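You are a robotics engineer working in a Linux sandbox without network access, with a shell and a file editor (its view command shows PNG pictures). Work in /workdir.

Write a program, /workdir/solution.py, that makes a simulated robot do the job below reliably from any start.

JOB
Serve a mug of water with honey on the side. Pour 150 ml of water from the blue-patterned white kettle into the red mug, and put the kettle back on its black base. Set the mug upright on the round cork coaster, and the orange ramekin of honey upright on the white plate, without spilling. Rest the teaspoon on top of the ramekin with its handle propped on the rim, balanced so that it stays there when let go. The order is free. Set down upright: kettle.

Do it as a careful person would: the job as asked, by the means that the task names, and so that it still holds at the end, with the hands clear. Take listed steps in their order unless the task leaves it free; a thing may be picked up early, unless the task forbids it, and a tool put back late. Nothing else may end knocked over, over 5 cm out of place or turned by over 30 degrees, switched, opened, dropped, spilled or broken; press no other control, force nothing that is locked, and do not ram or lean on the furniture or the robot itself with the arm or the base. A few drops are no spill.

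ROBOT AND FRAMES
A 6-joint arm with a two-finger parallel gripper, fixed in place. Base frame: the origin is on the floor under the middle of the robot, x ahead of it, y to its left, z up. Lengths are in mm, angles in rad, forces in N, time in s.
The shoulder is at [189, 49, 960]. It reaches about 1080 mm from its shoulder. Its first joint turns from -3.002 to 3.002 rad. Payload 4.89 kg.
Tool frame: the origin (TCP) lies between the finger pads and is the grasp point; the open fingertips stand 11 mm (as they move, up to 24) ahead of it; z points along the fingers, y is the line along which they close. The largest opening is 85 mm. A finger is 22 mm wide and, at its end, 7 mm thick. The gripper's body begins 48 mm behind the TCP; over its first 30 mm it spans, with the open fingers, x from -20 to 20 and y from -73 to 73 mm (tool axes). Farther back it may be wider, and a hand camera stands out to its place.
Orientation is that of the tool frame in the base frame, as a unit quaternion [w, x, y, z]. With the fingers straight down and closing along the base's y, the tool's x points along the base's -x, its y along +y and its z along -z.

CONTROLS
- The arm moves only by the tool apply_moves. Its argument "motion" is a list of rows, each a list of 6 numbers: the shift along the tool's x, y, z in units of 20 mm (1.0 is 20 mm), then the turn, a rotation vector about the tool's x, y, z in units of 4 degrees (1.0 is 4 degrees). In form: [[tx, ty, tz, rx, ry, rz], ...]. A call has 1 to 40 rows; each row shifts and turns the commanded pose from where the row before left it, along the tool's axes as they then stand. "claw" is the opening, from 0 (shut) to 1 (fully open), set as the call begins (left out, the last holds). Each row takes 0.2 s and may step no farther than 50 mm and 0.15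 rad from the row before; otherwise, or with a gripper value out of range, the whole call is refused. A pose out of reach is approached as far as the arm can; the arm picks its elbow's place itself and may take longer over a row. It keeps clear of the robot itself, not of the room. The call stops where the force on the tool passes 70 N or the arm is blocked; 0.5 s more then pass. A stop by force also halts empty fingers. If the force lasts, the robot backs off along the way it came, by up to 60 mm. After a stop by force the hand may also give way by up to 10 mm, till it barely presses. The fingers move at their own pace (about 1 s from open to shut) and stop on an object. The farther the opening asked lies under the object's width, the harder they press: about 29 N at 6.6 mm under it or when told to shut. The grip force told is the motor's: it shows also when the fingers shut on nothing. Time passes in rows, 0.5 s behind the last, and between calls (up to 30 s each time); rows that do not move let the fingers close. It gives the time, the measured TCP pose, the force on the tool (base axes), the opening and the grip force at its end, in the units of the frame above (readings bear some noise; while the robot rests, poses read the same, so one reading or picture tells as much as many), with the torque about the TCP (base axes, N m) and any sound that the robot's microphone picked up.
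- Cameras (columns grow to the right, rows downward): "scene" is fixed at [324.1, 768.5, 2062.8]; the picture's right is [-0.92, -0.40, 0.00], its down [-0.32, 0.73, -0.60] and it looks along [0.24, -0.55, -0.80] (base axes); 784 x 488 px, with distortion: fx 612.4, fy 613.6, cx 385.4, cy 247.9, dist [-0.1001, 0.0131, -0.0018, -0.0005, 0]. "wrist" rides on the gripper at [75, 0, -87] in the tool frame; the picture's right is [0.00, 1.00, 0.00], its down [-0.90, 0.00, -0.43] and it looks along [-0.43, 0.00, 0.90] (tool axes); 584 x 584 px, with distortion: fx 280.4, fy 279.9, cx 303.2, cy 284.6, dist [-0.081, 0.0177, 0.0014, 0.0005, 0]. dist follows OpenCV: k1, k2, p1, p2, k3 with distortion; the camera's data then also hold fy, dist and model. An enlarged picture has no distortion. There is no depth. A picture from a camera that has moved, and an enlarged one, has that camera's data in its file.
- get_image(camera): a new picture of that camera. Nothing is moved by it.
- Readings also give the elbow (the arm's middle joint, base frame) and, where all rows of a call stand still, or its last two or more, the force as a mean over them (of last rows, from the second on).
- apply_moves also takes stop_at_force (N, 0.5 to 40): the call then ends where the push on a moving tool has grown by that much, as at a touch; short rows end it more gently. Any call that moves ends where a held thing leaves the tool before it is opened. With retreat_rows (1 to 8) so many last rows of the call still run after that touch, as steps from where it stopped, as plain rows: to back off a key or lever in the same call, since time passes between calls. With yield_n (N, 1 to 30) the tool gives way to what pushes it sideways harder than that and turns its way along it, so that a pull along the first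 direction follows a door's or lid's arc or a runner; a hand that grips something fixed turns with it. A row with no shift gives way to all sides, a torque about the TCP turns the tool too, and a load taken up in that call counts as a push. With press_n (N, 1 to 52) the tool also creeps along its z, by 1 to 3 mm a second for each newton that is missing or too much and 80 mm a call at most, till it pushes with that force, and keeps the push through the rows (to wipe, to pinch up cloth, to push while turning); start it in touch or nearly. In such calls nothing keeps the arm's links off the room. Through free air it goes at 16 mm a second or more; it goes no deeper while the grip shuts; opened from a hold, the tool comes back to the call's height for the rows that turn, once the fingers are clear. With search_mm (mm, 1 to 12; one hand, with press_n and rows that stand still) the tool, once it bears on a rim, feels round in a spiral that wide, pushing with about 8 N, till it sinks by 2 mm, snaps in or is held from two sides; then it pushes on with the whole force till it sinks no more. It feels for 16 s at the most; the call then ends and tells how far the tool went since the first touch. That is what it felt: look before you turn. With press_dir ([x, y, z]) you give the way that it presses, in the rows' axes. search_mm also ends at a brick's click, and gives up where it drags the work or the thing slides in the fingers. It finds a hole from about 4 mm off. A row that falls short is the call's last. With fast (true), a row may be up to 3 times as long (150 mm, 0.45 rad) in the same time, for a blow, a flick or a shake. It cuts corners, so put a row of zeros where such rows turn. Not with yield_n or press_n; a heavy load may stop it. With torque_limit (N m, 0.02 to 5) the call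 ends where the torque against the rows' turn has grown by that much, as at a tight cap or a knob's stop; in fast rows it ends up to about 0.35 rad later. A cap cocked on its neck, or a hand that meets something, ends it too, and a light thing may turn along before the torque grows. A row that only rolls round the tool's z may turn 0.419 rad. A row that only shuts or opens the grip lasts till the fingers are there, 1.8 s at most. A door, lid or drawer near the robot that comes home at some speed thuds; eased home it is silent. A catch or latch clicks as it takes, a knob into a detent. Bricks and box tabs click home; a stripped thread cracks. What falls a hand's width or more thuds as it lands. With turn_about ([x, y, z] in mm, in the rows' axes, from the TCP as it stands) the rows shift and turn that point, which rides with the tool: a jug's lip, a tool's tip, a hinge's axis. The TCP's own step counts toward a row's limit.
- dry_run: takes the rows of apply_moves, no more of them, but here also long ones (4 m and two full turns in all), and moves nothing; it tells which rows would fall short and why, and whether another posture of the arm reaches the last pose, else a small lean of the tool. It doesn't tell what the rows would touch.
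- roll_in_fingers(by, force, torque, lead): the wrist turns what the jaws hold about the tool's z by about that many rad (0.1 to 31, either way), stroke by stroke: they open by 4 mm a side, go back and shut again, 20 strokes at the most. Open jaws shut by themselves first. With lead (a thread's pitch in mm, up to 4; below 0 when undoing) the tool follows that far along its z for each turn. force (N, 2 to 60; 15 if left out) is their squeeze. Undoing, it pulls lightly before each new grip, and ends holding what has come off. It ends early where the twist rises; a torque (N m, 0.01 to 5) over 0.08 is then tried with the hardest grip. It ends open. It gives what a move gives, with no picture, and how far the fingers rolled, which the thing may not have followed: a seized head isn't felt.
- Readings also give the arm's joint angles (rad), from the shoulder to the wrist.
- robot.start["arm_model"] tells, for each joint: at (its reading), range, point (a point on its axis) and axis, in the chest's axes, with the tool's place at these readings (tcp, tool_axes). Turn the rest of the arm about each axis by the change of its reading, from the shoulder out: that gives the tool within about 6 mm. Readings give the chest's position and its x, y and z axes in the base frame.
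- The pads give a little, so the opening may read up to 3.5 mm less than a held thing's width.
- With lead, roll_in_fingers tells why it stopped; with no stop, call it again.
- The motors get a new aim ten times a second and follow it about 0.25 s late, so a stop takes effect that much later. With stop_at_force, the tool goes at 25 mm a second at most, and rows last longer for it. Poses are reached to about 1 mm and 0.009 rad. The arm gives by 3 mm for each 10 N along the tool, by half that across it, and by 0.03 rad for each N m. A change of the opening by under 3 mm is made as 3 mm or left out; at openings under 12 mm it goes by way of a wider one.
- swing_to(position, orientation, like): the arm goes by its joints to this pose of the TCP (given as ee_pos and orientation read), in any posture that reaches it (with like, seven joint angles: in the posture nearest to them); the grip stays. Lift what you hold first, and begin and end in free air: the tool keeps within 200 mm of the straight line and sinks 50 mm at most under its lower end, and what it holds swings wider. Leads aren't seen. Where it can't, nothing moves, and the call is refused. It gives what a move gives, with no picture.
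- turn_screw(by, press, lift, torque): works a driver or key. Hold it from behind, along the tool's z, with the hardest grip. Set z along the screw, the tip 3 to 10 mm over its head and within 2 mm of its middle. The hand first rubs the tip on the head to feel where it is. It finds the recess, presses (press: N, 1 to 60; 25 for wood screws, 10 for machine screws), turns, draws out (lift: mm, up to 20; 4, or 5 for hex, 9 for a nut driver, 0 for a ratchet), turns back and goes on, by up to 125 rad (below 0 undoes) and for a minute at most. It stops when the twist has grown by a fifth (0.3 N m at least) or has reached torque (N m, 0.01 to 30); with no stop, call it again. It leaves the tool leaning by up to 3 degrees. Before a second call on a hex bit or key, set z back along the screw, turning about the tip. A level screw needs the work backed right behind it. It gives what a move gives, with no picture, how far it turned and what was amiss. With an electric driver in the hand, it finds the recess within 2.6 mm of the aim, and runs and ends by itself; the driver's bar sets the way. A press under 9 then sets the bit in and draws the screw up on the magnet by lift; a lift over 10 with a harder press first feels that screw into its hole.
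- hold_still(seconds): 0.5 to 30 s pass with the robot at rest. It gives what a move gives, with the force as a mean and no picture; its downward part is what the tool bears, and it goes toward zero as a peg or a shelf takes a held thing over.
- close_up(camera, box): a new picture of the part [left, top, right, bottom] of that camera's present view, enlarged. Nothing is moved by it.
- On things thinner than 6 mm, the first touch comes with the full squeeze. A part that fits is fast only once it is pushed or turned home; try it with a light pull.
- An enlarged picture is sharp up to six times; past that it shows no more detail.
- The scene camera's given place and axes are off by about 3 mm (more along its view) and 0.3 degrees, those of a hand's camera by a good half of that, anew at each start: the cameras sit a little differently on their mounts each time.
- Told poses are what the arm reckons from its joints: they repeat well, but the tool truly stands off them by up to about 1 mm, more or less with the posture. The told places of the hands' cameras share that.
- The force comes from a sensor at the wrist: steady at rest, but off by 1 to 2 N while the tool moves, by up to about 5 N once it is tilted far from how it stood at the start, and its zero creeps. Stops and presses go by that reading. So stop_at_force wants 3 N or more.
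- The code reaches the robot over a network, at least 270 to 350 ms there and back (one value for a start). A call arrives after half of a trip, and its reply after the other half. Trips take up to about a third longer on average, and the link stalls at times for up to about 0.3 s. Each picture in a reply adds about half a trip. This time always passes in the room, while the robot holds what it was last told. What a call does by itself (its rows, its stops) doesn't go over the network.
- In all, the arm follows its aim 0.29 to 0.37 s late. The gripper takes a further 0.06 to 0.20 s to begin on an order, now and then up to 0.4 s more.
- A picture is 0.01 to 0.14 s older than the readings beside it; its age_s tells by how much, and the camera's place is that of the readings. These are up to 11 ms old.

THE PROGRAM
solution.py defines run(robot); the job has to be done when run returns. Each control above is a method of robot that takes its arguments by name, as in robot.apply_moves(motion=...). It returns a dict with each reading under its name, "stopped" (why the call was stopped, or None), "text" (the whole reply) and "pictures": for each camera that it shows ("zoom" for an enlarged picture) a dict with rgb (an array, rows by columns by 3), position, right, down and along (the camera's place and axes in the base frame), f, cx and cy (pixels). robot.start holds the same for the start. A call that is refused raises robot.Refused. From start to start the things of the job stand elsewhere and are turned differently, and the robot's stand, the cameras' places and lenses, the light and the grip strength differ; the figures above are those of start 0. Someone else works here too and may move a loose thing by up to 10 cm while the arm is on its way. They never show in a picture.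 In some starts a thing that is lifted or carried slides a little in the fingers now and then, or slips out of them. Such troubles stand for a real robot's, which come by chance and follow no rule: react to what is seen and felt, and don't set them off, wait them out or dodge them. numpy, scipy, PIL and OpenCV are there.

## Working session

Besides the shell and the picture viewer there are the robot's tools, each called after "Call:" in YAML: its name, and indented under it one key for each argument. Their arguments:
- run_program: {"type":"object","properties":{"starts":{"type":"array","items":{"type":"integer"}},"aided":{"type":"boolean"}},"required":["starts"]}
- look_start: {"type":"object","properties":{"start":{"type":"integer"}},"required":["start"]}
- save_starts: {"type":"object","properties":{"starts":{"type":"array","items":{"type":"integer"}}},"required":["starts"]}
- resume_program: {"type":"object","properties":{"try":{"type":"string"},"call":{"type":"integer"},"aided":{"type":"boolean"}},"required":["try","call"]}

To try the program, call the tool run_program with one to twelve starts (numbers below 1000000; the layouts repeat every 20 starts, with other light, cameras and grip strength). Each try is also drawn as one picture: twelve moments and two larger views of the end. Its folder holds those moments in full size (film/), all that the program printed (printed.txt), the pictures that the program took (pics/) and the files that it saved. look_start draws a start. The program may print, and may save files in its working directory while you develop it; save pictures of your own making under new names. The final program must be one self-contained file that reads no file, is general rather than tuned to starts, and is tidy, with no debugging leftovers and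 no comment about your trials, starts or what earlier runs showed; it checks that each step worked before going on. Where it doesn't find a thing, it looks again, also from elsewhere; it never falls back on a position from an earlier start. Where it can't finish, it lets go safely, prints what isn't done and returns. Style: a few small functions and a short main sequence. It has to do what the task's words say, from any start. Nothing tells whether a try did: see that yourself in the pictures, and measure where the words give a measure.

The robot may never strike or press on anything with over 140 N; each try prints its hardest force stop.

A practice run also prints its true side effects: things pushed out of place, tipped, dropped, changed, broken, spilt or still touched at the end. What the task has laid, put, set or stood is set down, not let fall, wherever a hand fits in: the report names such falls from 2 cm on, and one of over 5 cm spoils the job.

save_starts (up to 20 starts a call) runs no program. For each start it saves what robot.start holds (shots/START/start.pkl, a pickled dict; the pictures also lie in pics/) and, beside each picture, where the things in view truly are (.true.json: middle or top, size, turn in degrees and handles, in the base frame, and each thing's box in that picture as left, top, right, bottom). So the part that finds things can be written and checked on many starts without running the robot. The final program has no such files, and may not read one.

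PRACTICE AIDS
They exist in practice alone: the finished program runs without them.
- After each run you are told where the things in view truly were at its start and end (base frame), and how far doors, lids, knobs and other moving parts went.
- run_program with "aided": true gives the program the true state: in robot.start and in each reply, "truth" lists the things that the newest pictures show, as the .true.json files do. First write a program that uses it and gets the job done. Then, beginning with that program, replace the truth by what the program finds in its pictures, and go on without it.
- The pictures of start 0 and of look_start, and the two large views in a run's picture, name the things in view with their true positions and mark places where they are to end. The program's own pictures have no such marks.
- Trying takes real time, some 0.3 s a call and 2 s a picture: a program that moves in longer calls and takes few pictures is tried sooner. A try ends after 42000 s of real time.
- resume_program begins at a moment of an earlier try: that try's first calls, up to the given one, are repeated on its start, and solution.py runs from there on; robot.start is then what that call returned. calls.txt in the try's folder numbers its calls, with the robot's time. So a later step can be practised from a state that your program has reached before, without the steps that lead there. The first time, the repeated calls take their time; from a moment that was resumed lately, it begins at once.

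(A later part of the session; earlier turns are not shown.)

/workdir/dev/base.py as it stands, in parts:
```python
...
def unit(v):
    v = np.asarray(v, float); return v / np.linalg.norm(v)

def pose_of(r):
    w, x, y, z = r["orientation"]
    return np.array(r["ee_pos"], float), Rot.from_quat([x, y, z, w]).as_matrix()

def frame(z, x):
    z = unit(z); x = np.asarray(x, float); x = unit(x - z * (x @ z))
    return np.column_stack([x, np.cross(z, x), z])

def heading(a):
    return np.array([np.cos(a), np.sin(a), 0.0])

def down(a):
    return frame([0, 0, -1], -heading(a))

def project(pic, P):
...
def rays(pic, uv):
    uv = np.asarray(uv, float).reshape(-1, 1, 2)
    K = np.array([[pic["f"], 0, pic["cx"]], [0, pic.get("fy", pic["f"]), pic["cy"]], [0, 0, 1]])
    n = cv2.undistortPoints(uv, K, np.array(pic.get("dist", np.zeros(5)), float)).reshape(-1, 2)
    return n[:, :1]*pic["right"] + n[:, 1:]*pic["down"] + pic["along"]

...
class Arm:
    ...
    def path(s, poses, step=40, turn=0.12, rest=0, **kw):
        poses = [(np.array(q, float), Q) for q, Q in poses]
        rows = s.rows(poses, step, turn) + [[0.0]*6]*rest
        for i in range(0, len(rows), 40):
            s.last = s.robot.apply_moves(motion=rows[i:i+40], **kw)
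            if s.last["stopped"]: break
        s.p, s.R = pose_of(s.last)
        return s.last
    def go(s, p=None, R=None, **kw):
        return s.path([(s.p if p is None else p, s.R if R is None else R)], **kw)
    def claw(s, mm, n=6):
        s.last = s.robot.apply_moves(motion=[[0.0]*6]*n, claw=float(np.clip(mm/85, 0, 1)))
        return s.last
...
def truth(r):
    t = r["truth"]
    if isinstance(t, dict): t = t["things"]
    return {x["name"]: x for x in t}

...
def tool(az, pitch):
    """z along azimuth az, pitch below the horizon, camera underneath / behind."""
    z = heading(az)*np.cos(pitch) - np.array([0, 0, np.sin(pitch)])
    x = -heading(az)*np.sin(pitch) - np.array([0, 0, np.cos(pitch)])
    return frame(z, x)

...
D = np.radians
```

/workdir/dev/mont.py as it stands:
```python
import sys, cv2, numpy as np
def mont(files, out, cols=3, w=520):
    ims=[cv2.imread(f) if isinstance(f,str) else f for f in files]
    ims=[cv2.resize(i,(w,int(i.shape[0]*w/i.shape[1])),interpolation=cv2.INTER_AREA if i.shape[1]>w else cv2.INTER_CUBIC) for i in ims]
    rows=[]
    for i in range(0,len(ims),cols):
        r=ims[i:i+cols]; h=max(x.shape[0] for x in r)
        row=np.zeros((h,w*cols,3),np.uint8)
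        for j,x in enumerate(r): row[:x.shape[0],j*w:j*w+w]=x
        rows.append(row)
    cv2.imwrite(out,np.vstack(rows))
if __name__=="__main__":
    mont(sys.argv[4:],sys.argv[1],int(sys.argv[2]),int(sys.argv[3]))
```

View /workdir/tmp/a.png

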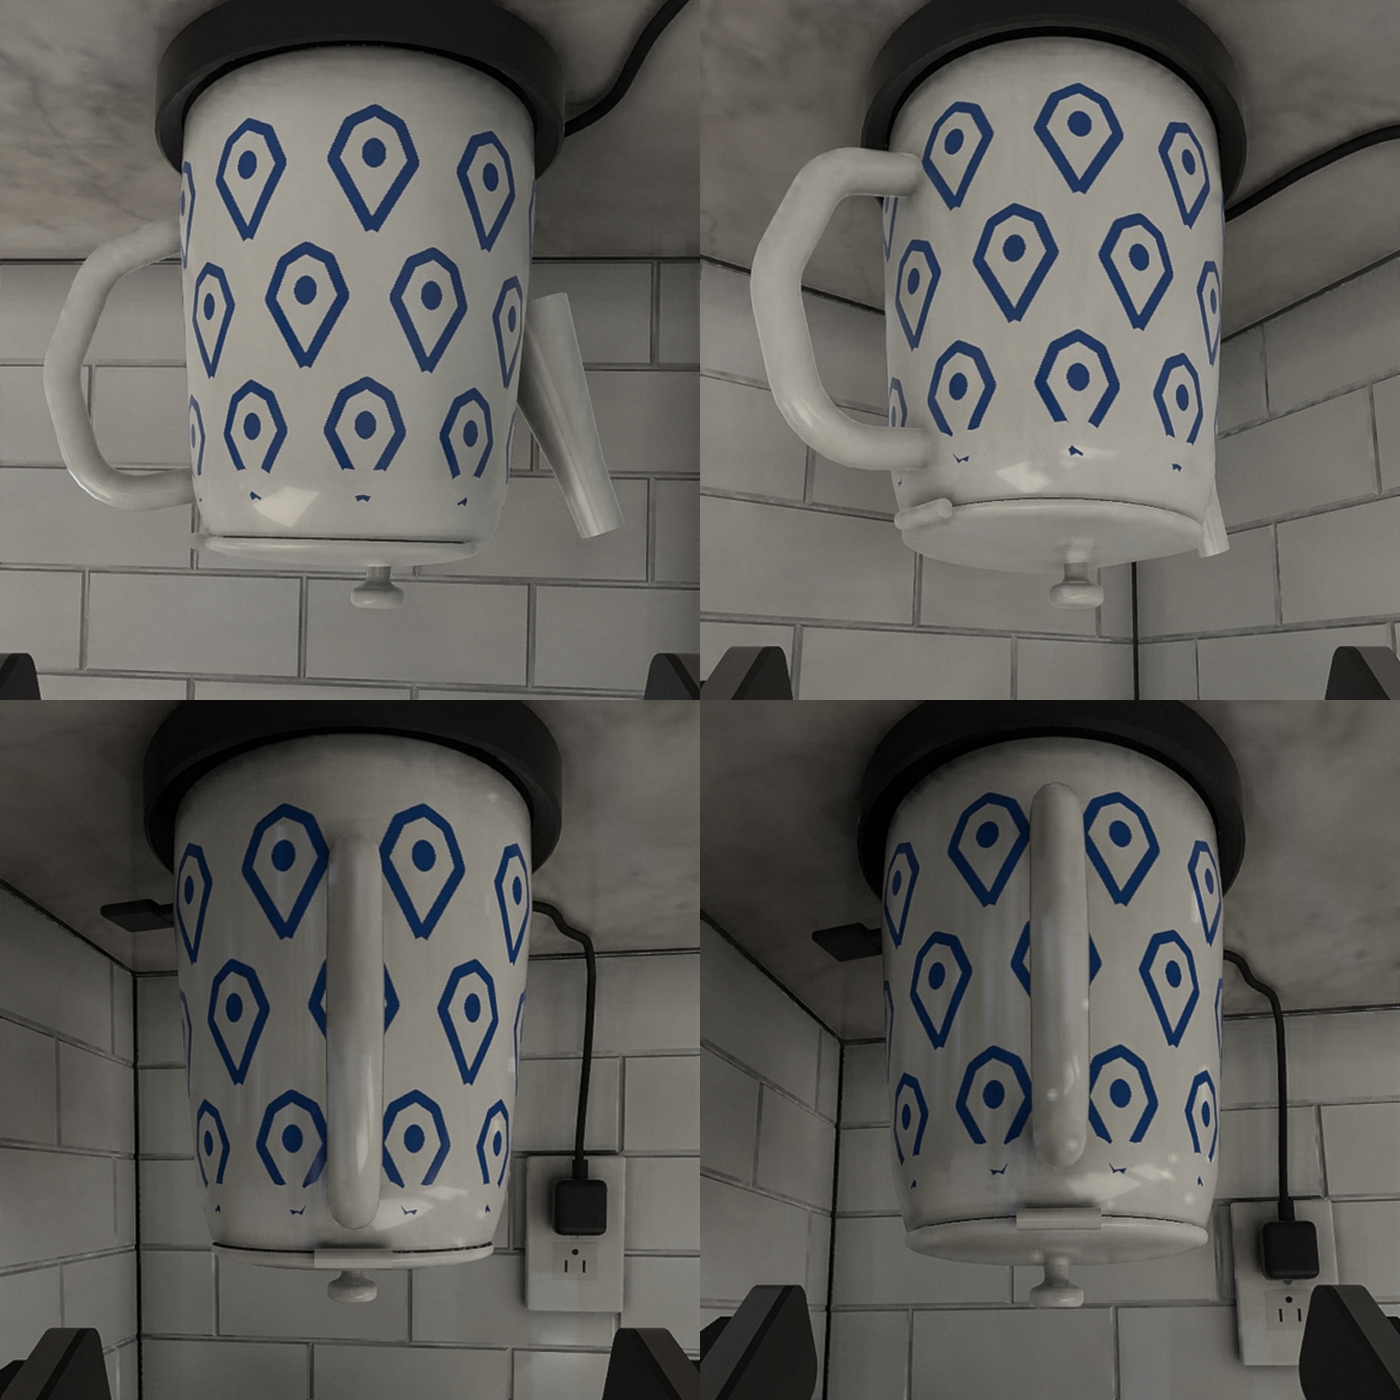

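View /workdir/tmp/b.png

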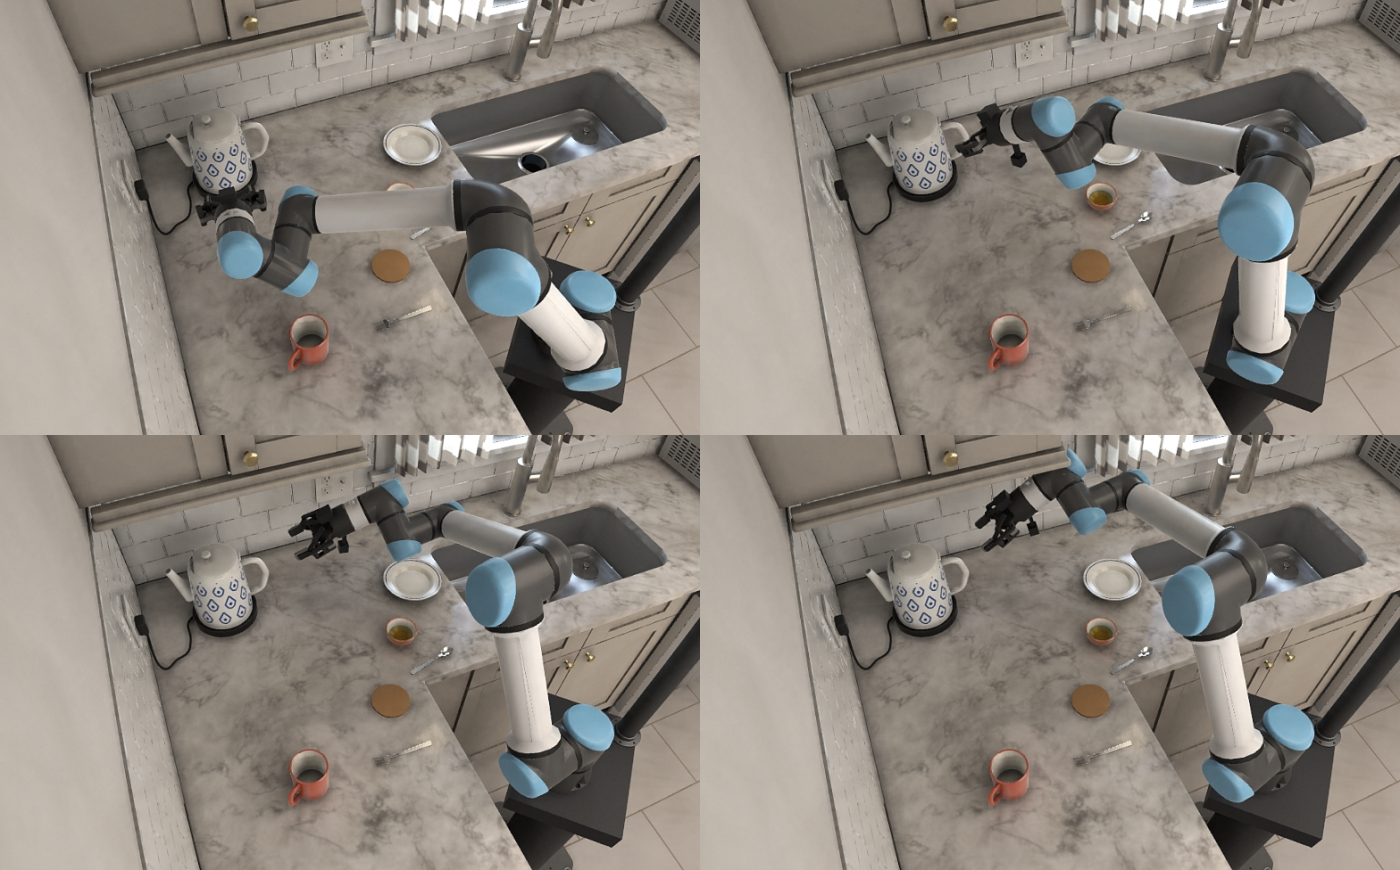

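```bash
cd /workdir; cat > dev/t1.py <<'EOF'
import sys; sys.path.insert(0,'/workdir/dev')
from base import *
np.set_printoptions(suppress=True,precision=1)
pic=pickle.load(open('runs/003_start0/kz0.pkl','rb'))['pictures']['zoom']
K=np.array([1034,-35,0.]); u=heading(D(37))
S,Z=np.meshgrid(np.arange(-160,160,1/3),np.arange(1160,900,-1/3))
P=K+S[...,None]*u+Z[...,None]*np.array([0,0,1.])
uv=project(pic,P).astype(np.float32)
im=cv2.remap(pic['rgb'],uv[...,0],uv[...,1],cv2.INTER_CUBIC)[...,::-1].copy()
im=np.clip(im*1.5,0,255).astype(np.uint8)
for s in range(-160,160,20):
    cv2.line(im,((s+160)*3,0),((s+160)*3,780),(0,255,0),1); cv2.putText(im,str(s),((s+160)*3+2,12),0,0.4,(0,0,255))
for z in range(900,1160,20):
    cv2.line(im,(0,(1160-z)*3),(960,(1160-z)*3),(0,255,0),1); cv2.putText(im,str(z),(2,(1160-z)*3-2),0,0.4,(0,0,255))
cv2.imwrite('tmp/a.png',im)
EOF
python3 dev/t1.py
```

```text
(no output)
```

View /workdir/tmp/a.png

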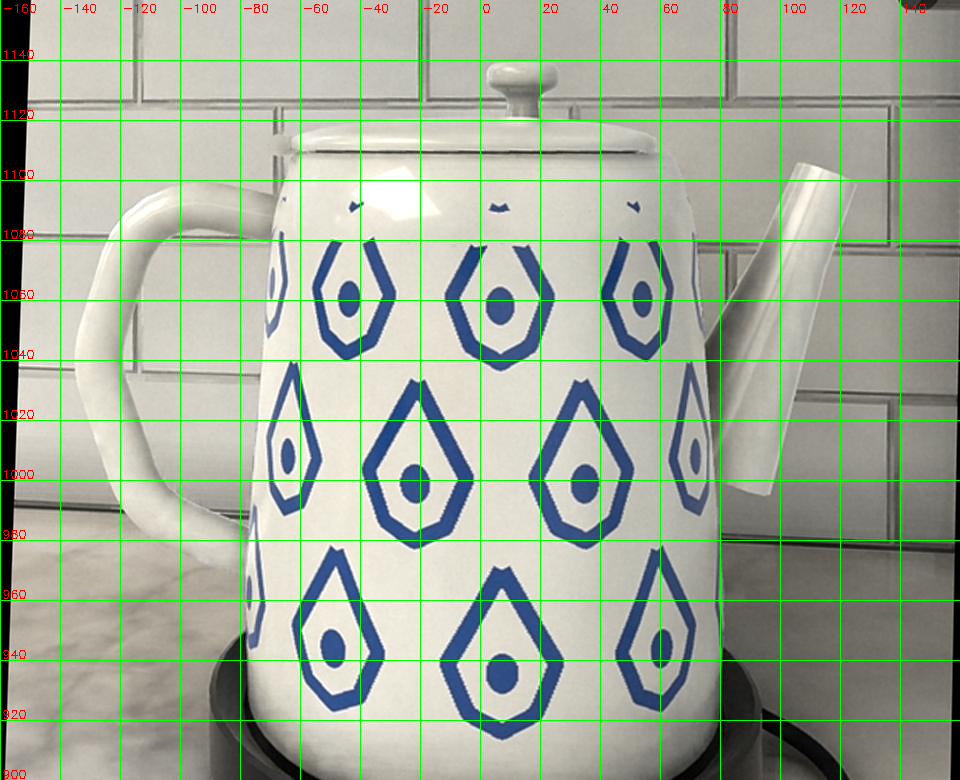

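```bash
cd /workdir; cat > dev/t2.py <<'EOF'
import sys; sys.path.insert(0,'/workdir/dev')
from base import *
import json
from mont import mont
np.set_printoptions(suppress=True,precision=0)
e1,e2=heading(D(45)),heading(D(-45))
def load(i):
    s=pickle.load(open(f'/workdir/shots/{i}/start.pkl','rb'))
    T={t['name']:t for t in json.load(open(f'/workdir/shots/{i}/pics/000_scene.true.json'))['things']}
    K=np.array(T['ceramic kettle']['centre'])+6.5*heading(D(37)); K[2]=0
    return s,T,K
def room(P,K): d=np.array(P)-K; return np.array([d@e1,d@e2,d[2]])
def tri(obs):
    A=np.zeros((3,3));b=np.zeros(3)
    for i,uv in obs:
        s,T,K=load(i);pic=s['pictures']['scene'];d=unit(rays(pic,uv)[0]);M=np.eye(3)-np.outer(d,d)
        A+=M;b+=M@(pic['position']-K)
    return room(np.linalg.solve(A,b),np.zeros(3))
if __name__=="__main__":
    print('cab front right bottom',tri([(0,(411,32)),(10,(443,1009-976)),(14,(458,537-488)),(1,(1345-784,108)),(16,(485,1065-976))]))
    print('cab front left bottom',tri([(0,(103,110)),(10,(70,1046-976)),(14,(52,560-488)),(12,(27,201)),(5,(928-784,1108-976))]))
    print('corner',tri([(0,(150,168)),(14,(156,683-488)),(7,(880-784,189)),(6,(568,163)),(15,(1410-784,629-488))]))
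    print('inner',tri([(0,(475,277)),(14,(501,884-488)),(7,(1268-784,366)),(6,(311,295)),(15,(1088-784,795-488))]))
    print('faucet base',tri([(0,(577,88)),(12,(497,80)),(7,(1409-784,135))]))
    ims=[]
    for i in (0,6,11,16):
        s,T,K=load(i);pic=s['pictures']['scene'];im=pic['rgb'][...,::-1].copy()
        def box(lo,hi,col):
            import itertools
            C=list(itertools.product(*zip(lo,hi)))
            for a in C:
                for b in C:
                    if sum(x!=y for x,y in zip(a,b))==1:
                        L=np.linspace(a,b,30);P=K+L[:,:1]*e1+L[:,1:2]*e2+L[:,2:]*np.array([0,0,1])
                        ok=(P-pic['position'])@pic['along']>0.6*np.linalg.norm(P-pic['position'],axis=1)
                        if ok.sum()>1: cv2.polylines(im,[project(pic,P[ok]).astype(np.int32)],False,col,1)
        box((-400,-125,1335),(215,215,1600),(0,255,0))
        box((-1200,130,1100),(-450,215,1600),(0,255,255))
        ims.append(im)
    mont(ims,'tmp/a.png',2,784)
    for i in range(20):
        s,T,K=load(i)
        print(i,'base',room([60,0,0],K)[:2],'tcp',room(s['ee_pos'],K),*[f"{n[:4]}{room(T[n]['centre'],K)[:2]}" for n in ['mug','cork coaster','ramekin','side plate','teaspoon']])
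    s,T,K=load(0);print(room([358,-722,1248],K),room([324,-652,1190],K),room([397,-805,0],K))
EOF
python3 dev/t2.py
```

```text
cab front right bottom [-367. -113. 1365.]
cab front left bottom [ 227.  -92. 1356.]
corner [235. 212. 914.]
inner [-407. -415.  919.]
faucet base [-966.   62.  941.]
0 base [-663. -714.] tcp [-711. -283. 1244.] mug[ -35. -582.] cork[-306. -435.] rame[-412. -264.] side[-532.  -89.] teas[-456. -364.]
1 base [-663. -764.] tcp [-338. -681. 1336.] mug[-195. -350.] cork[-342. -458.] rame[-350. -302.] side[-429.  -21.] teas[-465. -230.]
2 base [-714. -714.] tcp [-391. -624. 1303.] mug[   8. -475.] cork[-371. -375.] rame[-150. -354.] side[-536.   11.] teas[-421. -130.]
3 base [-713. -663.] tcp [-367. -703. 1298.] mug[ -71. -332.] cork[-267. -486.] rame[-223.  -76.] side[-520.  -80.] teas[-435. -366.]
4 base [-714. -763.] tcp [-574. -462. 1308.] mug[-143. -352.] cork[-242. -501.] rame[-258. -172.] side[-449.  -42.] teas[-506. -345.]
5 base [-714. -763.] tcp [-389. -681. 1348.] mug[ -75. -383.] cork[-312. -398.] rame[-295. -159.] side[-527. -103.] teas[-453. -301.]
6 base [-663. -764.] tcp [-289. -432. 1219.] mug[  52. -477.] cork[-272. -361.] rame[-275. -142.] side[-516. -108.] teas[-577. -301.]
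7 base [-713. -764.] tcp [-759. -343. 1261.] mug[   9. -363.] cork[-275. -335.] rame[-369. -419.] side[-520.  -98.] teas[-589. -337.]
8 base [-663. -713.] tcp [-307. -499. 1243.] mug[ -11. -502.] cork[-300. -378.] rame[-359. -152.] side[-537.   -2.] teas[-505. -272.]
9 base [-714. -763.] tcp [-689. -423. 1327.] mug[  -6. -586.] cork[-191. -366.] rame[-231. -234.] side[-469.  -38.] teas[-404. -271.]
10 base [-764. -663.] tcp [-332. -699. 1255.] mug[ -81. -335.] cork[-236. -441.] rame[-499. -317.] side[-522.  -12.] teas[-362. -112.]
11 base [-663. -713.] tcp [-642. -198. 1254.] mug[  28. -543.] cork[-281. -340.] rame[-338. -463.] side[-339.  -50.] teas[-447. -335.]
12 base [-714. -763.] tcp [-514. -398. 1274.] mug[ 107. -321.] cork[-318. -456.] rame[-221. -183.] side[-539.  -26.] teas[-559. -325.]
13 base [-663. -713.] tcp [-674. -368. 1268.] mug[ -93. -318.] cork[-274. -346.] rame[-238. -156.] side[-436.   -6.] teas[-552. -286.]
14 base [-763. -714.] tcp [-596. -429. 1347.] mug[  98. -325.] cork[-226. -361.] rame[-163. -217.] side[-527.   -5.] teas[-438. -294.]
15 base [-763. -714.] tcp [-350. -625. 1272.] mug[  59. -543.] cork[-166. -480.] rame[-337. -223.] side[-434.   -7.] teas[-514. -209.]
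16 base [-714. -763.] tcp [-504. -403. 1270.] mug[ -21. -314.] cork[-139. -468.] rame[-176. -340.] side[-464.   -0.] teas[-496. -260.]
17 base [-663. -714.] tcp [-494. -331. 1240.] mug[  11. -316.] cork[-267. -434.] rame[-207. -259.] side[-419.  -39.] teas[-410. -289.]
18 base [-663. -764.] tcp [-189. -589. 1242.] mug[ 105. -363.] cork[-296. -470.] rame[-448. -197.] side[-429.  -40.] teas[-611. -232.]
19 base [-763. -714.] tcp [-677. -344. 1321.] mug[  38. -316.] cork[-352. -410.] rame[-113. -251.] side[-347. -216.] teas[-560. -345.]
[-962.    8. 1248.] [-937.  -66. 1190.] [-994.   94.    0.]
```

View /workdir/tmp/a.png

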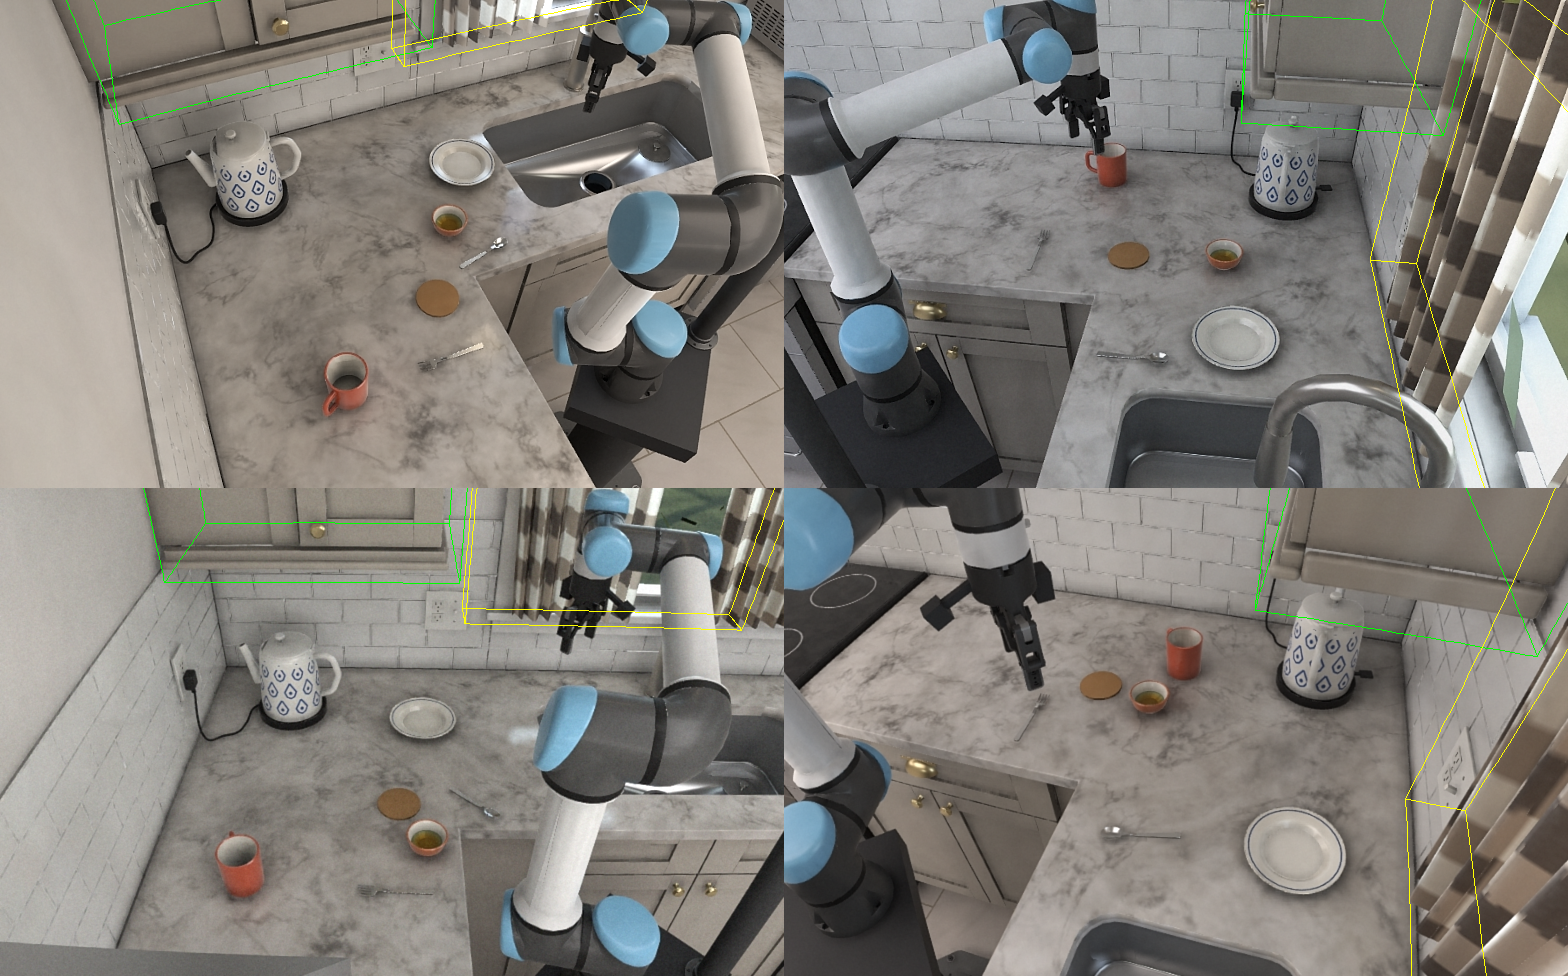

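```bash
cd /workdir; cat > dev/e3.py <<'EOF'

def run(robot):
    np.set_printoptions(suppress=True, precision=2)
    a = Arm(robot); T = truth(robot.start)
    K = np.array([1034, -35, 0.]); u = heading(D(37)); Z = np.array([0, 0, 1.])
    R = tool(D(37), D(30))
    g = K - 123*u + 1052*Z
    a.go([650, -100, 1200], down(0), claw=0.6)
    a.go(g - 70*R[:, 2], R); r = robot.hold_still(seconds=1); print(r["mean force"], r["ft_torque"])
    r = a.go(g, R, step=10); print(r["ee_pos"], r["joint angles"])
    r = a.claw(0, 6); print(r["text"])
    def show(tag):
        r = robot.hold_still(seconds=1.5); print(tag, r["ee_pos"], r["orientation"], r["mean force"], r["ft_torque"], r["finger_gap"], r["finger_force"])
        sc = robot.start["pictures"]["scene"]
        r = robot.close_up(camera="scene", box=[170, 80, 370, 240]); print(truth(r).get("ceramic kettle"))
    show("closed")
    for dz in (5, 15, 40):
        r = a.go(g + dz*Z, R, step=3); print(r["stopped"]); show(dz)
    a.pic()
    robot.hold_still(seconds=5); show("later")
EOF
cat dev/base.py dev/e3.py > solution.py
```

```text
(no output)
```

Call:
run_program:
  starts: [0]
  aided: true

```text
start 0: the program ran to its end; ended at 43 s after 20 calls; force stops 0; side effects: teaspoon lies in ramekin, not on its rim; kettle is still touched; picture: runs/004_start0/film.png
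truly, at the start (base frame, mm): ceramic kettle middle [1028.0, -40.0, 1020.0], turned -143.0 degrees; mug middle [597.0, 351.0, 962.0], turned 81.0 degrees; cork coaster middle [509.0, 55.0, 918.0], turned 27.0 degrees; ramekin middle [555.0, -141.0, 936.0], turned -142.0 degrees; side plate middle [594.0, -349.0, 927.0], turned 59.0 degrees; teaspoon middle [453.0, -101.0, 919.0], turned 147.0 degrees; faucet spout middle [358.0, -722.0, 1248.0], turned to 0.0 degrees (shut -35.0, open 70.0)
truly, at the end (base frame, mm): ceramic kettle middle [1020.0, -46.0, 1036.0], turned -143.0 degrees; mug middle [597.0, 351.0, 962.0], turned 81.0 degrees; cork coaster middle [509.0, 55.0, 918.0], turned 27.0 degrees; ramekin middle [555.0, -141.0, 936.0], turned -142.0 degrees; side plate middle [594.0, -349.0, 927.0], turned 59.0 degrees; teaspoon middle [453.0, -101.0, 919.0], turned 147.0 degrees; kettle lid middle [1040.0, -31.0, 1125.0], turned to -0.0 degrees (shut 0.0, open 82.0); kettle base middle [1034.0, -35.0, 926.0], turned -143.0 degrees; kettle switch middle [1102.0, -115.0, 962.0], turned to -0.0 degrees (shut 0.0, open 14.0); kettle base cord middle [1078.0, 149.0, 952.0]; kettle base plug middle [1089.0, 212.0, 1100.0], turned -45.0 degrees
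truly, parts that move: faucet spout turns from -35 (shut) to 70 (open) degrees: 0 at the start, 0 to 0 on the way, 0 at the end; kettle lid turns from 0 (shut) to 82 (open) degrees: -0 at the start, -0 to -0 on the way, -0 at the end; kettle switch turns from 0 (shut) to 14 (open) degrees: -0 at the start, -0 to -0 on the way, -0 at the end
[0.05, 0.83, -0.24] [-0.11, -0.02, -0.05]
[936.2, -108.5, 1051.8] [-0.499, 0.757, 0.0, 1.215, 2.594, 0.665, -0.836]
time: 15.9
ee_pos: [936.2, -108.6, 1051.8]
orientation: [0.473, -0.274, 0.823, 0.157]
force: [0.1, 1.3, 0.3]
mean force: [-0.54, 1.48, -0.38]
ft_torque: [0.02, -0.12, -0.31]
finger_gap: 15.5
finger_force: 28.6
joint angles: [-0.499, 0.757, 0.0, 1.215, 2.594, 0.665, -0.833]
elbow: [320.1, -134.1, 1269.0]
joints allow a turn about the tool's z of: [3.84, -2.094]
chest position: [0.0, -0.1, 960.0]
chest axes: [[1.0, 0.0, 0.0], [0.0, 1.0, 0.0], [0.0, 0.0, 1.0]]
hardest press of base, trunk or arm so far: 51 N
stops so far: 1
closed [936.2, -108.6, 1051.8] [0.473, -0.274, 0.823, 0.157] [-0.44, 1.29, -0.16] [0.19, -0.31, -0.38] 15.5 28.9
{'name': 'ceramic kettle', 'centre': [1028.0, -39.0, 1020.0], 'size': [261.0, 154.0, 178.0], 'yaw': -143.0, 'tilt': 0, 'foot_top_z': [931.0, 1109.0], 'handles': [[934.0, -110.0, 1046.0]]}
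None
5 [937.0, -108.8, 1055.5] [0.471, -0.276, 0.822, 0.16] [0.77, 2.89, -8.7] [-0.14, 0.0, -0.15] 15.5 28.7
{'name': 'ceramic kettle', 'centre': [1028.0, -40.0, 1021.0], 'size': [261.0, 154.0, 178.0], 'yaw': -143.0, 'tilt': 1, 'foot_top_z': [930.0, 1113.0], 'handles': [[934.0, -110.0, 1049.0]]}
None
15 [934.1, -109.7, 1069.1] [0.477, -0.273, 0.821, 0.159] [0.73, 2.88, -8.2] [-0.11, -0.04, -0.16] 15.2 29.1
{'name': 'ceramic kettle', 'centre': [1024.0, -42.0, 1027.0], 'size': [261.0, 154.0, 178.0], 'yaw': -143.0, 'tilt': 5, 'foot_top_z': [926.0, 1127.0], 'handles': [[932.0, -111.0, 1063.0]]}
None
40 [934.9, -109.8, 1093.4] [0.476, -0.273, 0.821, 0.158] [0.66, 2.48, -8.54] [-0.13, -0.01, -0.15] 15.2 29.3
{'name': 'ceramic kettle', 'centre': [1019.0, -46.0, 1035.0], 'size': [261.0, 154.0, 178.0], 'yaw': -143.0, 'tilt': 13, 'foot_top_z': [920.0, 1151.0], 'handles': [[932.0, -112.0, 1087.0]]}
later [935.8, -110.0, 1094.1] [0.474, -0.276, 0.821, 0.158] [1.16, 2.34, -8.24] [-0.18, -0.13, -0.27] 15.2 29.0
{'name': 'ceramic kettle', 'centre': [1020.0, -46.0, 1036.0], 'size': [261.0, 154.0, 178.0], 'yaw': -143.0, 'tilt': 13, 'foot_top_z': [919.0, 1152.0], 'handles': [[933.0, -112.0, 1088.0]]}
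```

```bash
cd /workdir; d=$(ls -d runs/* | tail -1); echo $d; python3 dev/mont.py tmp/a.png 3 520 $d/pics/*zoom.png $(ls $d/pics/*wrist.png | tail -1)
```

```text
runs/004_start0
```

View /workdir/tmp/a.png

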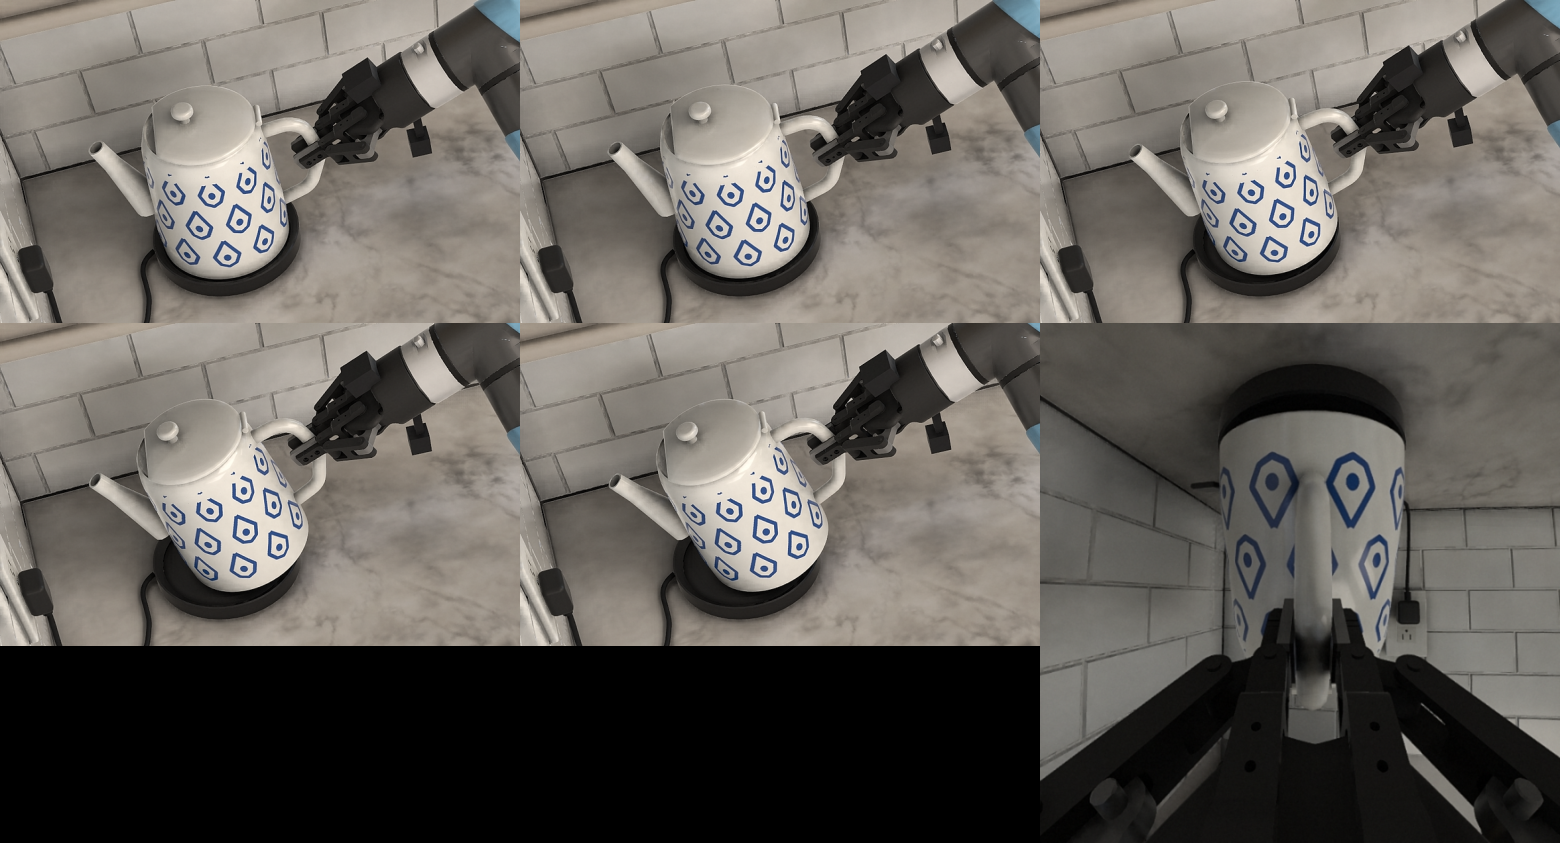

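```bash
cd /workdir; cat > dev/kin.py <<'EOF'

UP = np.array([0, 0, 1.0])
def turn(axis, angle):
    return Rot.from_rotvec(np.asarray(axis, float) * angle).as_matrix()

class Kin:
    def __init__(s, start):
        m = start["arm_model"]; k = [0, 1, 3, 4, 5, 6]; c = np.array(start["chest position"])
        s.at = np.array(m["at"])[k]; s.range = np.array(m["range"])[k]
        s.point = np.array(m["point"])[k] + c; s.axis = np.array([unit(m["axis"][i]) for i in k])
        s.tcp = np.array(m["tcp"]) + c; s.R0 = pose_of(start)[1]
    def fk(s, q):
        R, t = np.eye(3), np.zeros(3); P, A = [], []
        for p, a, Q in zip(s.point, s.axis, Rot.from_rotvec(s.axis * (q - s.at)[:, None]).as_matrix()):
            P.append(R @ p + t); A.append(R @ a)
            R, t = R @ Q, R @ (p - Q @ p) + t
        return R @ s.tcp + t, R @ s.R0, np.array(P), np.array(A)
    def ik(s, p, R, q):
        q = np.array(q, float)
        for _ in range(30):
            p1, R1, P, A = s.fk(q)
            e = np.r_[(p - p1) / 300, Rot.from_matrix(R @ R1.T).as_rotvec()]
            if np.abs(e).max() < 1e-3: return q
            J = np.vstack([np.cross(A, p1 - P).T / 300, A.T])
            dq = np.linalg.solve(J.T @ J + 1e-4*np.eye(6), J.T @ e)
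            q += dq * min(1, 0.4 / np.abs(dq).max())
    def balls(s, q):
        p, R, P, A = s.fk(q); W = p - 242*R[:, 2]; n = A[1]
        segs = [(P[1], P[2] + 131*n, 58), (P[2] + 140*n, P[2], 65), (P[2], P[3], 45), (P[3] - 20*n, P[4], 46),
                (P[4] + 25*A[4], W, 46), (W - 20*R[:, 2], p - 90*R[:, 2], 46)]
        B = [np.c_[np.linspace(a, b, 6), np.full(6, r)] for a, b, r in segs]
        B.append(np.c_[p + np.array([[75, 0, -90], [-45, 0, -105], [0, 50, -55], [0, -50, -55]]) @ R.T, [28, 28, 26, 26]])
        return np.vstack(B)
def q6(r): return np.array(r["joint angles"])[[0, 1, 3, 4, 5, 6]]
E = np.array([heading(D(45)), heading(D(-45)), UP])
ROOM = [((-380, -120, 1355), (999, 999, 3000)), ((225, -3000, 0), (999, 999, 3000)), ((-3000, 205, 0), (999, 999, 3000)),
        ((-3000, 120, 1080), (-430, 999, 3000)), ((-1050, -110, 900), (-880, 999, 1400)),
        ((-415, -3000, 0), (999, 999, 915)), ((-3000, -425, 0), (999, 999, 915))]
def clearance(B, K):
    c = (B[:, :3] - [K[0], K[1], 0]) @ E.T
    return np.array([(np.linalg.norm(c - np.clip(c, lo, hi), axis=1) - B[:, 3]).min() for lo, hi in ROOM])
def quat(R):
    x, y, z, w = Rot.from_matrix(R).as_quat(); return [float(w), float(x), float(y), float(z)]
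def swing(a, kin, q):
    p, R = kin.fk(np.array(q))[:2]
    a.last = a.robot.swing_to(position=[float(v) for v in p], orientation=quat(R), like=[float(v) for v in np.insert(q, 2, 0)])
    a.p, a.R = pose_of(a.last); return a.last
def side(beta, roll):
    """Level tool whose spout direction is beta; roll > 0 tips the spout down."""
    R = frame(heading(beta - np.pi/2), -heading(beta))
    return turn(heading(beta + np.pi/2), roll) @ R
EOF
cat > dev/t3.py <<'EOF'
exec(open('/workdir/dev/base.py').read()); exec(open('/workdir/dev/kin.py').read())
np.set_printoptions(suppress=True,precision=2,linewidth=160)
s=pickle.load(open('/workdir/shots/0/start.pkl','rb')); kin=Kin(s); K=np.array([1034,-35,0.]); u=heading(D(37))
q=np.array([-0.564, 0.585, 1.131, 2.145, 0.717, -1.011]); print(kin.fk(q)[0], clearance(kin.balls(q),K))
q=kin.ik(K-93*u+1036*UP, side(D(37),D(-8)), [0,0.5,1.4,0.3,-2.5,1.5]); print(q, clearance(kin.balls(q),K))
q=kin.ik(K-93*u+1036*UP, side(D(37),D(-8)), [0,0.5,1.4,0.3,-2.5,-1.5]); print(q, clearance(kin.balls(q),K))
q0=kin.ik(np.array([560,0,1130.]),down(0),kin.at); print(q0,clearance(kin.balls(q0),K))
# pour feasibility
for M in [(470,0),(500,190),(509,55),(590,10),(590,216),(710,89),(647,257),(600,-90),(520,300)]:
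    out=[]
    for b in range(0,150,10):
        beta=D(b); ok=True; qq=None
        for th in (45,0,60):
            t=D(th); d=heading(beta)
            p=np.array([*M,1045+max(0,45-th)*3.0])+d*(-218*np.cos(t)-63*np.sin(t))+UP*(218*np.sin(t)-63*np.cos(t))
            R=side(beta,t-D(8)); W=p-242*R[:,2]; r=np.hypot(W[0]-60,W[1])
            if r<140: ok=False;break
            q1=np.arctan2(W[1],W[0]-60)-np.arcsin(134/r)
            qq=kin.ik(p,R,[q1,0,1.8,0.3,-(np.pi/2-(beta-np.pi/2-q1)),q[5]] if qq is None else qq)
            if qq is None or (qq<kin.range[:,0]+.1).any() or (qq>kin.range[:,1]-.1).any() or qq[4]>-0.3 or clearance(kin.balls(qq),K).min()<10: ok=False;break
            if th==45: keep=(b,int(r),round(qq[1],1),round(qq[4],1))
        if ok: out.append(keep)
    print(M,[tuple(float(x) for x in o) for o in out])
EOF
python3 dev/t3.py
```

```text
[ 888.08 -149.58 1154.65] [ -0.37 420.2  157.23 126.98 293.91  64.93 205.26]
[-0.04  1.01  0.69  0.13 -2.45  1.71] [175.28 230.49 245.58 333.48 512.76  45.45  45.45]
[-0.04  1.01  0.68  0.12 -2.45 -4.57] [175.22 230.36 245.45 333.47 512.77  45.49  45.49]
[-0.27 -0.02  1.63  1.6   1.57 -0.27] [194.09 474.26 503.74 426.61 427.11  78.47 244.  ]
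(470, 0) []
(500, 190) []
(509, 55) []
(590, 10) []
(590, 216) []
(710, 89) []
(647, 257) []
(600, -90) []
(520, 300) []
```

```bash
cd /workdir; sed -i 's/,q\[5\]\] if qq is None/,1.5] if qq is None/' dev/t3.py; python3 dev/t3.py | tail -9
cat > dev/e4.py <<'EOF'

def run(robot):
    np.set_printoptions(suppress=True, precision=2)
    a = Arm(robot); kin = Kin(robot.start)
    K = np.array([1034, -35, 0.]); beta = D(37); u = heading(beta); t = heading(beta - np.pi/2)
    def show(tag, box=(170, 80, 370, 240)):
        r = robot.hold_still(seconds=1); print(tag, r["ee_pos"], r["mean force"], r["ft_torque"], r["finger_gap"], r["finger_force"], "h" if "hardest" in r["text"] else "")
        r = robot.close_up(camera="scene", box=list(box)); k = truth(r).get("ceramic kettle")
        if k: print("     ", k["centre"], k["yaw"], k["tilt"], k["foot_top_z"], k["handles"])
    a.go([560, -50, 1100], down(0), claw=0.55)
    q = q6(a.last); print(q)
    q2 = q.copy(); q2[3] -= np.pi/2; q2[4] = -0.5; q2[5] = 1.7
    try:
        r = swing(a, kin, q2); print(r["text"])
    except robot.Refused as e:
        print("refused", e)
        for f in (0.34, 0.67, 1): r = swing(a, kin, q + (q2 - q)*f); print(r["ee_pos"], r["joint angles"], r["time"])
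    R = side(beta, D(-9)); g = K - 92.5*u + 1037*UP
    r = a.go(g - 130*t + 100*UP, R); print(r["joint angles"])
    r = a.go(g - 60*t, R); print(r["joint angles"]); a.pic(tag="pre")
    show("pre")
    r = a.go(g + 8*t, R, step=5, stop_at_force=6); print(r["stopped"], r["ee_pos"])
    show("in"); a.pic()
    r = a.claw(85, 6); show("open"); a.pic()
    for dz in (5, 15, 40):
        r = a.go(g + 8*t + dz*UP, R, step=3); print(r["stopped"]); show(dz)
    a.pic()
EOF
cat dev/base.py dev/kin.py dev/e4.py > solution.py
```

```text
(470, 0) [(30.0, 160.0, -0.8, -2.4)]
(500, 190) [(50.0, 231.0, -0.5, -2.6), (60.0, 190.0, -0.6, -2.1), (70.0, 168.0, -0.7, -1.5), (80.0, 171.0, -0.7, -1.1), (90.0, 198.0, -0.6, -0.8), (100.0, 240.0, -0.4, -0.6), (110.0, 291.0, -0.3, -0.5), (120.0, 345.0, -0.1, -0.3)]
(509, 55) [(30.0, 227.0, -0.5, -2.8), (40.0, 180.0, -0.7, -2.3), (70.0, 161.0, -0.8, -0.6), (80.0, 201.0, -0.6, -0.5), (90.0, 251.0, -0.4, -0.4)]
(590, 10) [(30.0, 265.0, -0.4, -2.6), (40.0, 232.0, -0.5, -2.1), (50.0, 217.0, -0.5, -1.7), (60.0, 224.0, -0.5, -1.3), (70.0, 252.0, -0.4, -1.0), (80.0, 294.0, -0.3, -0.8), (90.0, 344.0, -0.1, -0.6), (100.0, 397.0, 0.0, -0.4)]
(590, 216) [(50.0, 308.0, -0.2, -2.6), (60.0, 275.0, -0.3, -2.2), (70.0, 260.0, -0.4, -1.8), (80.0, 264.0, -0.4, -1.5), (90.0, 288.0, -0.3, -1.1), (100.0, 326.0, -0.2, -0.9), (110.0, 374.0, -0.0, -0.7), (120.0, 426.0, 0.1, -0.5), (130.0, 481.0, 0.2, -0.4)]
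(710, 89) [(30.0, 408.0, 0.0, -2.8), (40.0, 372.0, -0.1, -2.5), (50.0, 349.0, -0.1, -2.1), (60.0, 343.0, -0.1, -1.8), (70.0, 354.0, -0.1, -1.5), (80.0, 382.0, -0.0, -1.2), (90.0, 422.0, 0.1, -1.0), (100.0, 470.0, 0.2, -0.8), (110.0, 522.0, 0.3, -0.6), (120.0, 577.0, 0.4, -0.5)]
(647, 257) [(50.0, 377.0, -0.0, -2.7), (60.0, 346.0, -0.1, -2.3), (70.0, 329.0, -0.2, -2.0), (80.0, 330.0, -0.2, -1.6), (90.0, 349.0, -0.1, -1.3), (100.0, 383.0, -0.0, -1.1), (110.0, 427.0, 0.1, -0.9), (120.0, 478.0, 0.2, -0.7), (130.0, 531.0, 0.3, -0.5), (140.0, 586.0, 0.5, -0.4)]
(600, -90) [(20.0, 279.0, -0.3, -2.5), (30.0, 247.0, -0.4, -2.1), (40.0, 234.0, -0.5, -1.7), (50.0, 242.0, -0.4, -1.3), (60.0, 270.0, -0.3, -1.0), (70.0, 312.0, -0.2, -0.8), (80.0, 361.0, -0.1, -0.6), (90.0, 414.0, 0.1, -0.5), (100.0, 469.0, 0.2, -0.3)]
(520, 300) [(60.0, 291.0, -0.3, -2.6), (70.0, 256.0, -0.4, -2.2), (80.0, 237.0, -0.5, -1.8), (90.0, 240.0, -0.4, -1.4), (100.0, 263.0, -0.4, -1.1), (110.0, 302.0, -0.2, -0.9), (120.0, 349.0, -0.1, -0.7), (130.0, 402.0, 0.0, -0.5), (140.0, 456.0, 0.2, -0.4)]
```

Call:
run_program:
  starts: [0]
  aided: true

```text
start 0: the program ran to its end; ended at 42 s after 25 calls; force stops 0; side effects: teaspoon lies in ramekin, not on its rim; picture: runs/005_start0/film.png
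truly, at the start (base frame, mm): ceramic kettle middle [1028.0, -40.0, 1020.0], turned -143.0 degrees; mug middle [597.0, 351.0, 962.0], turned 81.0 degrees; cork coaster middle [509.0, 55.0, 918.0], turned 27.0 degrees; ramekin middle [555.0, -141.0, 936.0], turned -142.0 degrees; side plate middle [594.0, -349.0, 927.0], turned 59.0 degrees; teaspoon middle [453.0, -101.0, 919.0], turned 147.0 degrees; faucet spout middle [358.0, -722.0, 1248.0], turned to 0.0 degrees (shut -35.0, open 70.0)
truly, at the end (base frame, mm): ceramic kettle middle [1037.0, -40.0, 1020.0], turned -104.0 degrees; mug middle [597.0, 351.0, 962.0], turned 81.0 degrees; cork coaster middle [509.0, 55.0, 918.0], turned 27.0 degrees; ramekin middle [555.0, -141.0, 936.0], turned -142.0 degrees; side plate middle [594.0, -349.0, 927.0], turned 59.0 degrees; kettle lid middle [1038.0, -36.0, 1113.0], turned to -0.0 degrees (shut 0.0, open 82.0); kettle base middle [1035.0, -37.0, 926.0], turned -142.0 degrees; kettle switch middle [1148.0, -26.0, 953.0], turned to -0.0 degrees (shut 0.0, open 14.0); kettle base cord middle [1078.0, 149.0, 953.0]; kettle base plug middle [1089.0, 212.0, 1100.0], turned -45.0 degrees
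truly, parts that move: faucet spout turns from -35 (shut) to 70 (open) degrees: 0 at the start, 0 to 0 on the way, 0 at the end; kettle lid turns from 0 (shut) to 82 (open) degrees: -0 at the start, -0 to -0 on the way, -0 at the end; kettle switch turns from 0 (shut) to 14 (open) degrees: -0 at the start, -0 to -0 on the way, -0 at the end
[-0.37 -0.01  1.69  1.68  1.57 -0.37]
time: 6.4
ee_pos: [651.6, 143.6, 1242.0]
orientation: [0.659, -0.621, 0.339, -0.254]
force: [-0.5, 3.3, -0.8]
ft_torque: [0.11, -0.19, -0.4]
finger_gap: 47.4
finger_force: 0.0
joint angles: [-0.367, -0.01, 0.0, 1.691, 0.106, -0.499, 1.698]
elbow: [58.1, 7.8, 1385.0]
chest position: [0.0, -0.1, 960.0]
chest axes: [[1.0, 0.0, 0.0], [0.0, 1.0, 0.0], [0.0, 0.0, 1.0]]
[0.105, 0.792, 0.0, 0.829, 0.049, -2.599, 1.735]
[0.023, 0.915, 0.0, 0.869, 0.222, -2.519, 1.716]
pre [923.0, -43.1, 1037.1] [2.43, 1.88, -0.13] [-0.03, 0.04, -0.38] 47.4 0.0 
      [1028.0, -40.0, 1020.0] -143.0 0 [931.0, 1109.0] [[934.0, -111.0, 1046.0]]
stopped in row 14: the force on the tool changed by as much as was asked; the commanded pose now lies on the row's line, as far along as the tool got [963.4, -95.0, 1037.1]
in [963.2, -94.8, 1037.2] [1.99, 1.31, -0.38] [-0.12, -0.01, -0.36] 47.4 0.1 
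      [1029.0, -40.0, 1020.0] -143.0 0 [931.0, 1109.0] [[935.0, -111.0, 1046.0]]
open [964.4, -96.1, 1040.4] [5.26, -0.89, 6.7] [-0.57, 0.57, -0.48] 83.6 0.0 
      [1030.0, -41.0, 1020.0] -145.0 0 [930.0, 1111.0] [[933.0, -108.0, 1046.0]]
None
5 [964.9, -95.9, 1040.7] [0.52, 3.48, -2.39] [-0.73, 0.79, -0.35] 83.6 0.1 
      [1030.0, -41.0, 1020.0] -145.0 0 [931.0, 1110.0] [[933.0, -108.0, 1046.0]]
None
15 [965.6, -98.5, 1050.7] [2.05, 1.49, -12.24] [-0.83, 0.72, -0.36] 82.5 0.1 
      [1036.0, -49.0, 1027.0] -148.0 6 [930.0, 1124.0] [[938.0, -114.0, 1052.0]]
None
40 [963.7, -97.1, 1079.6] [2.42, 1.74, -0.35] [-0.09, -0.03, -0.35] 85.1 0.0 
      [1037.0, -40.0, 1020.0] -104.0 0 [931.0, 1109.0] [[1009.0, -155.0, 1046.0]]
```

```bash
cd /workdir; d=$(ls -d runs/* | tail -1); echo $d; python3 dev/mont.py tmp/a.png 3 520 $d/pics/*zoom.png $(ls $d/pics/*wrist.png | tail -3)
```

```text
runs/005_start0
```

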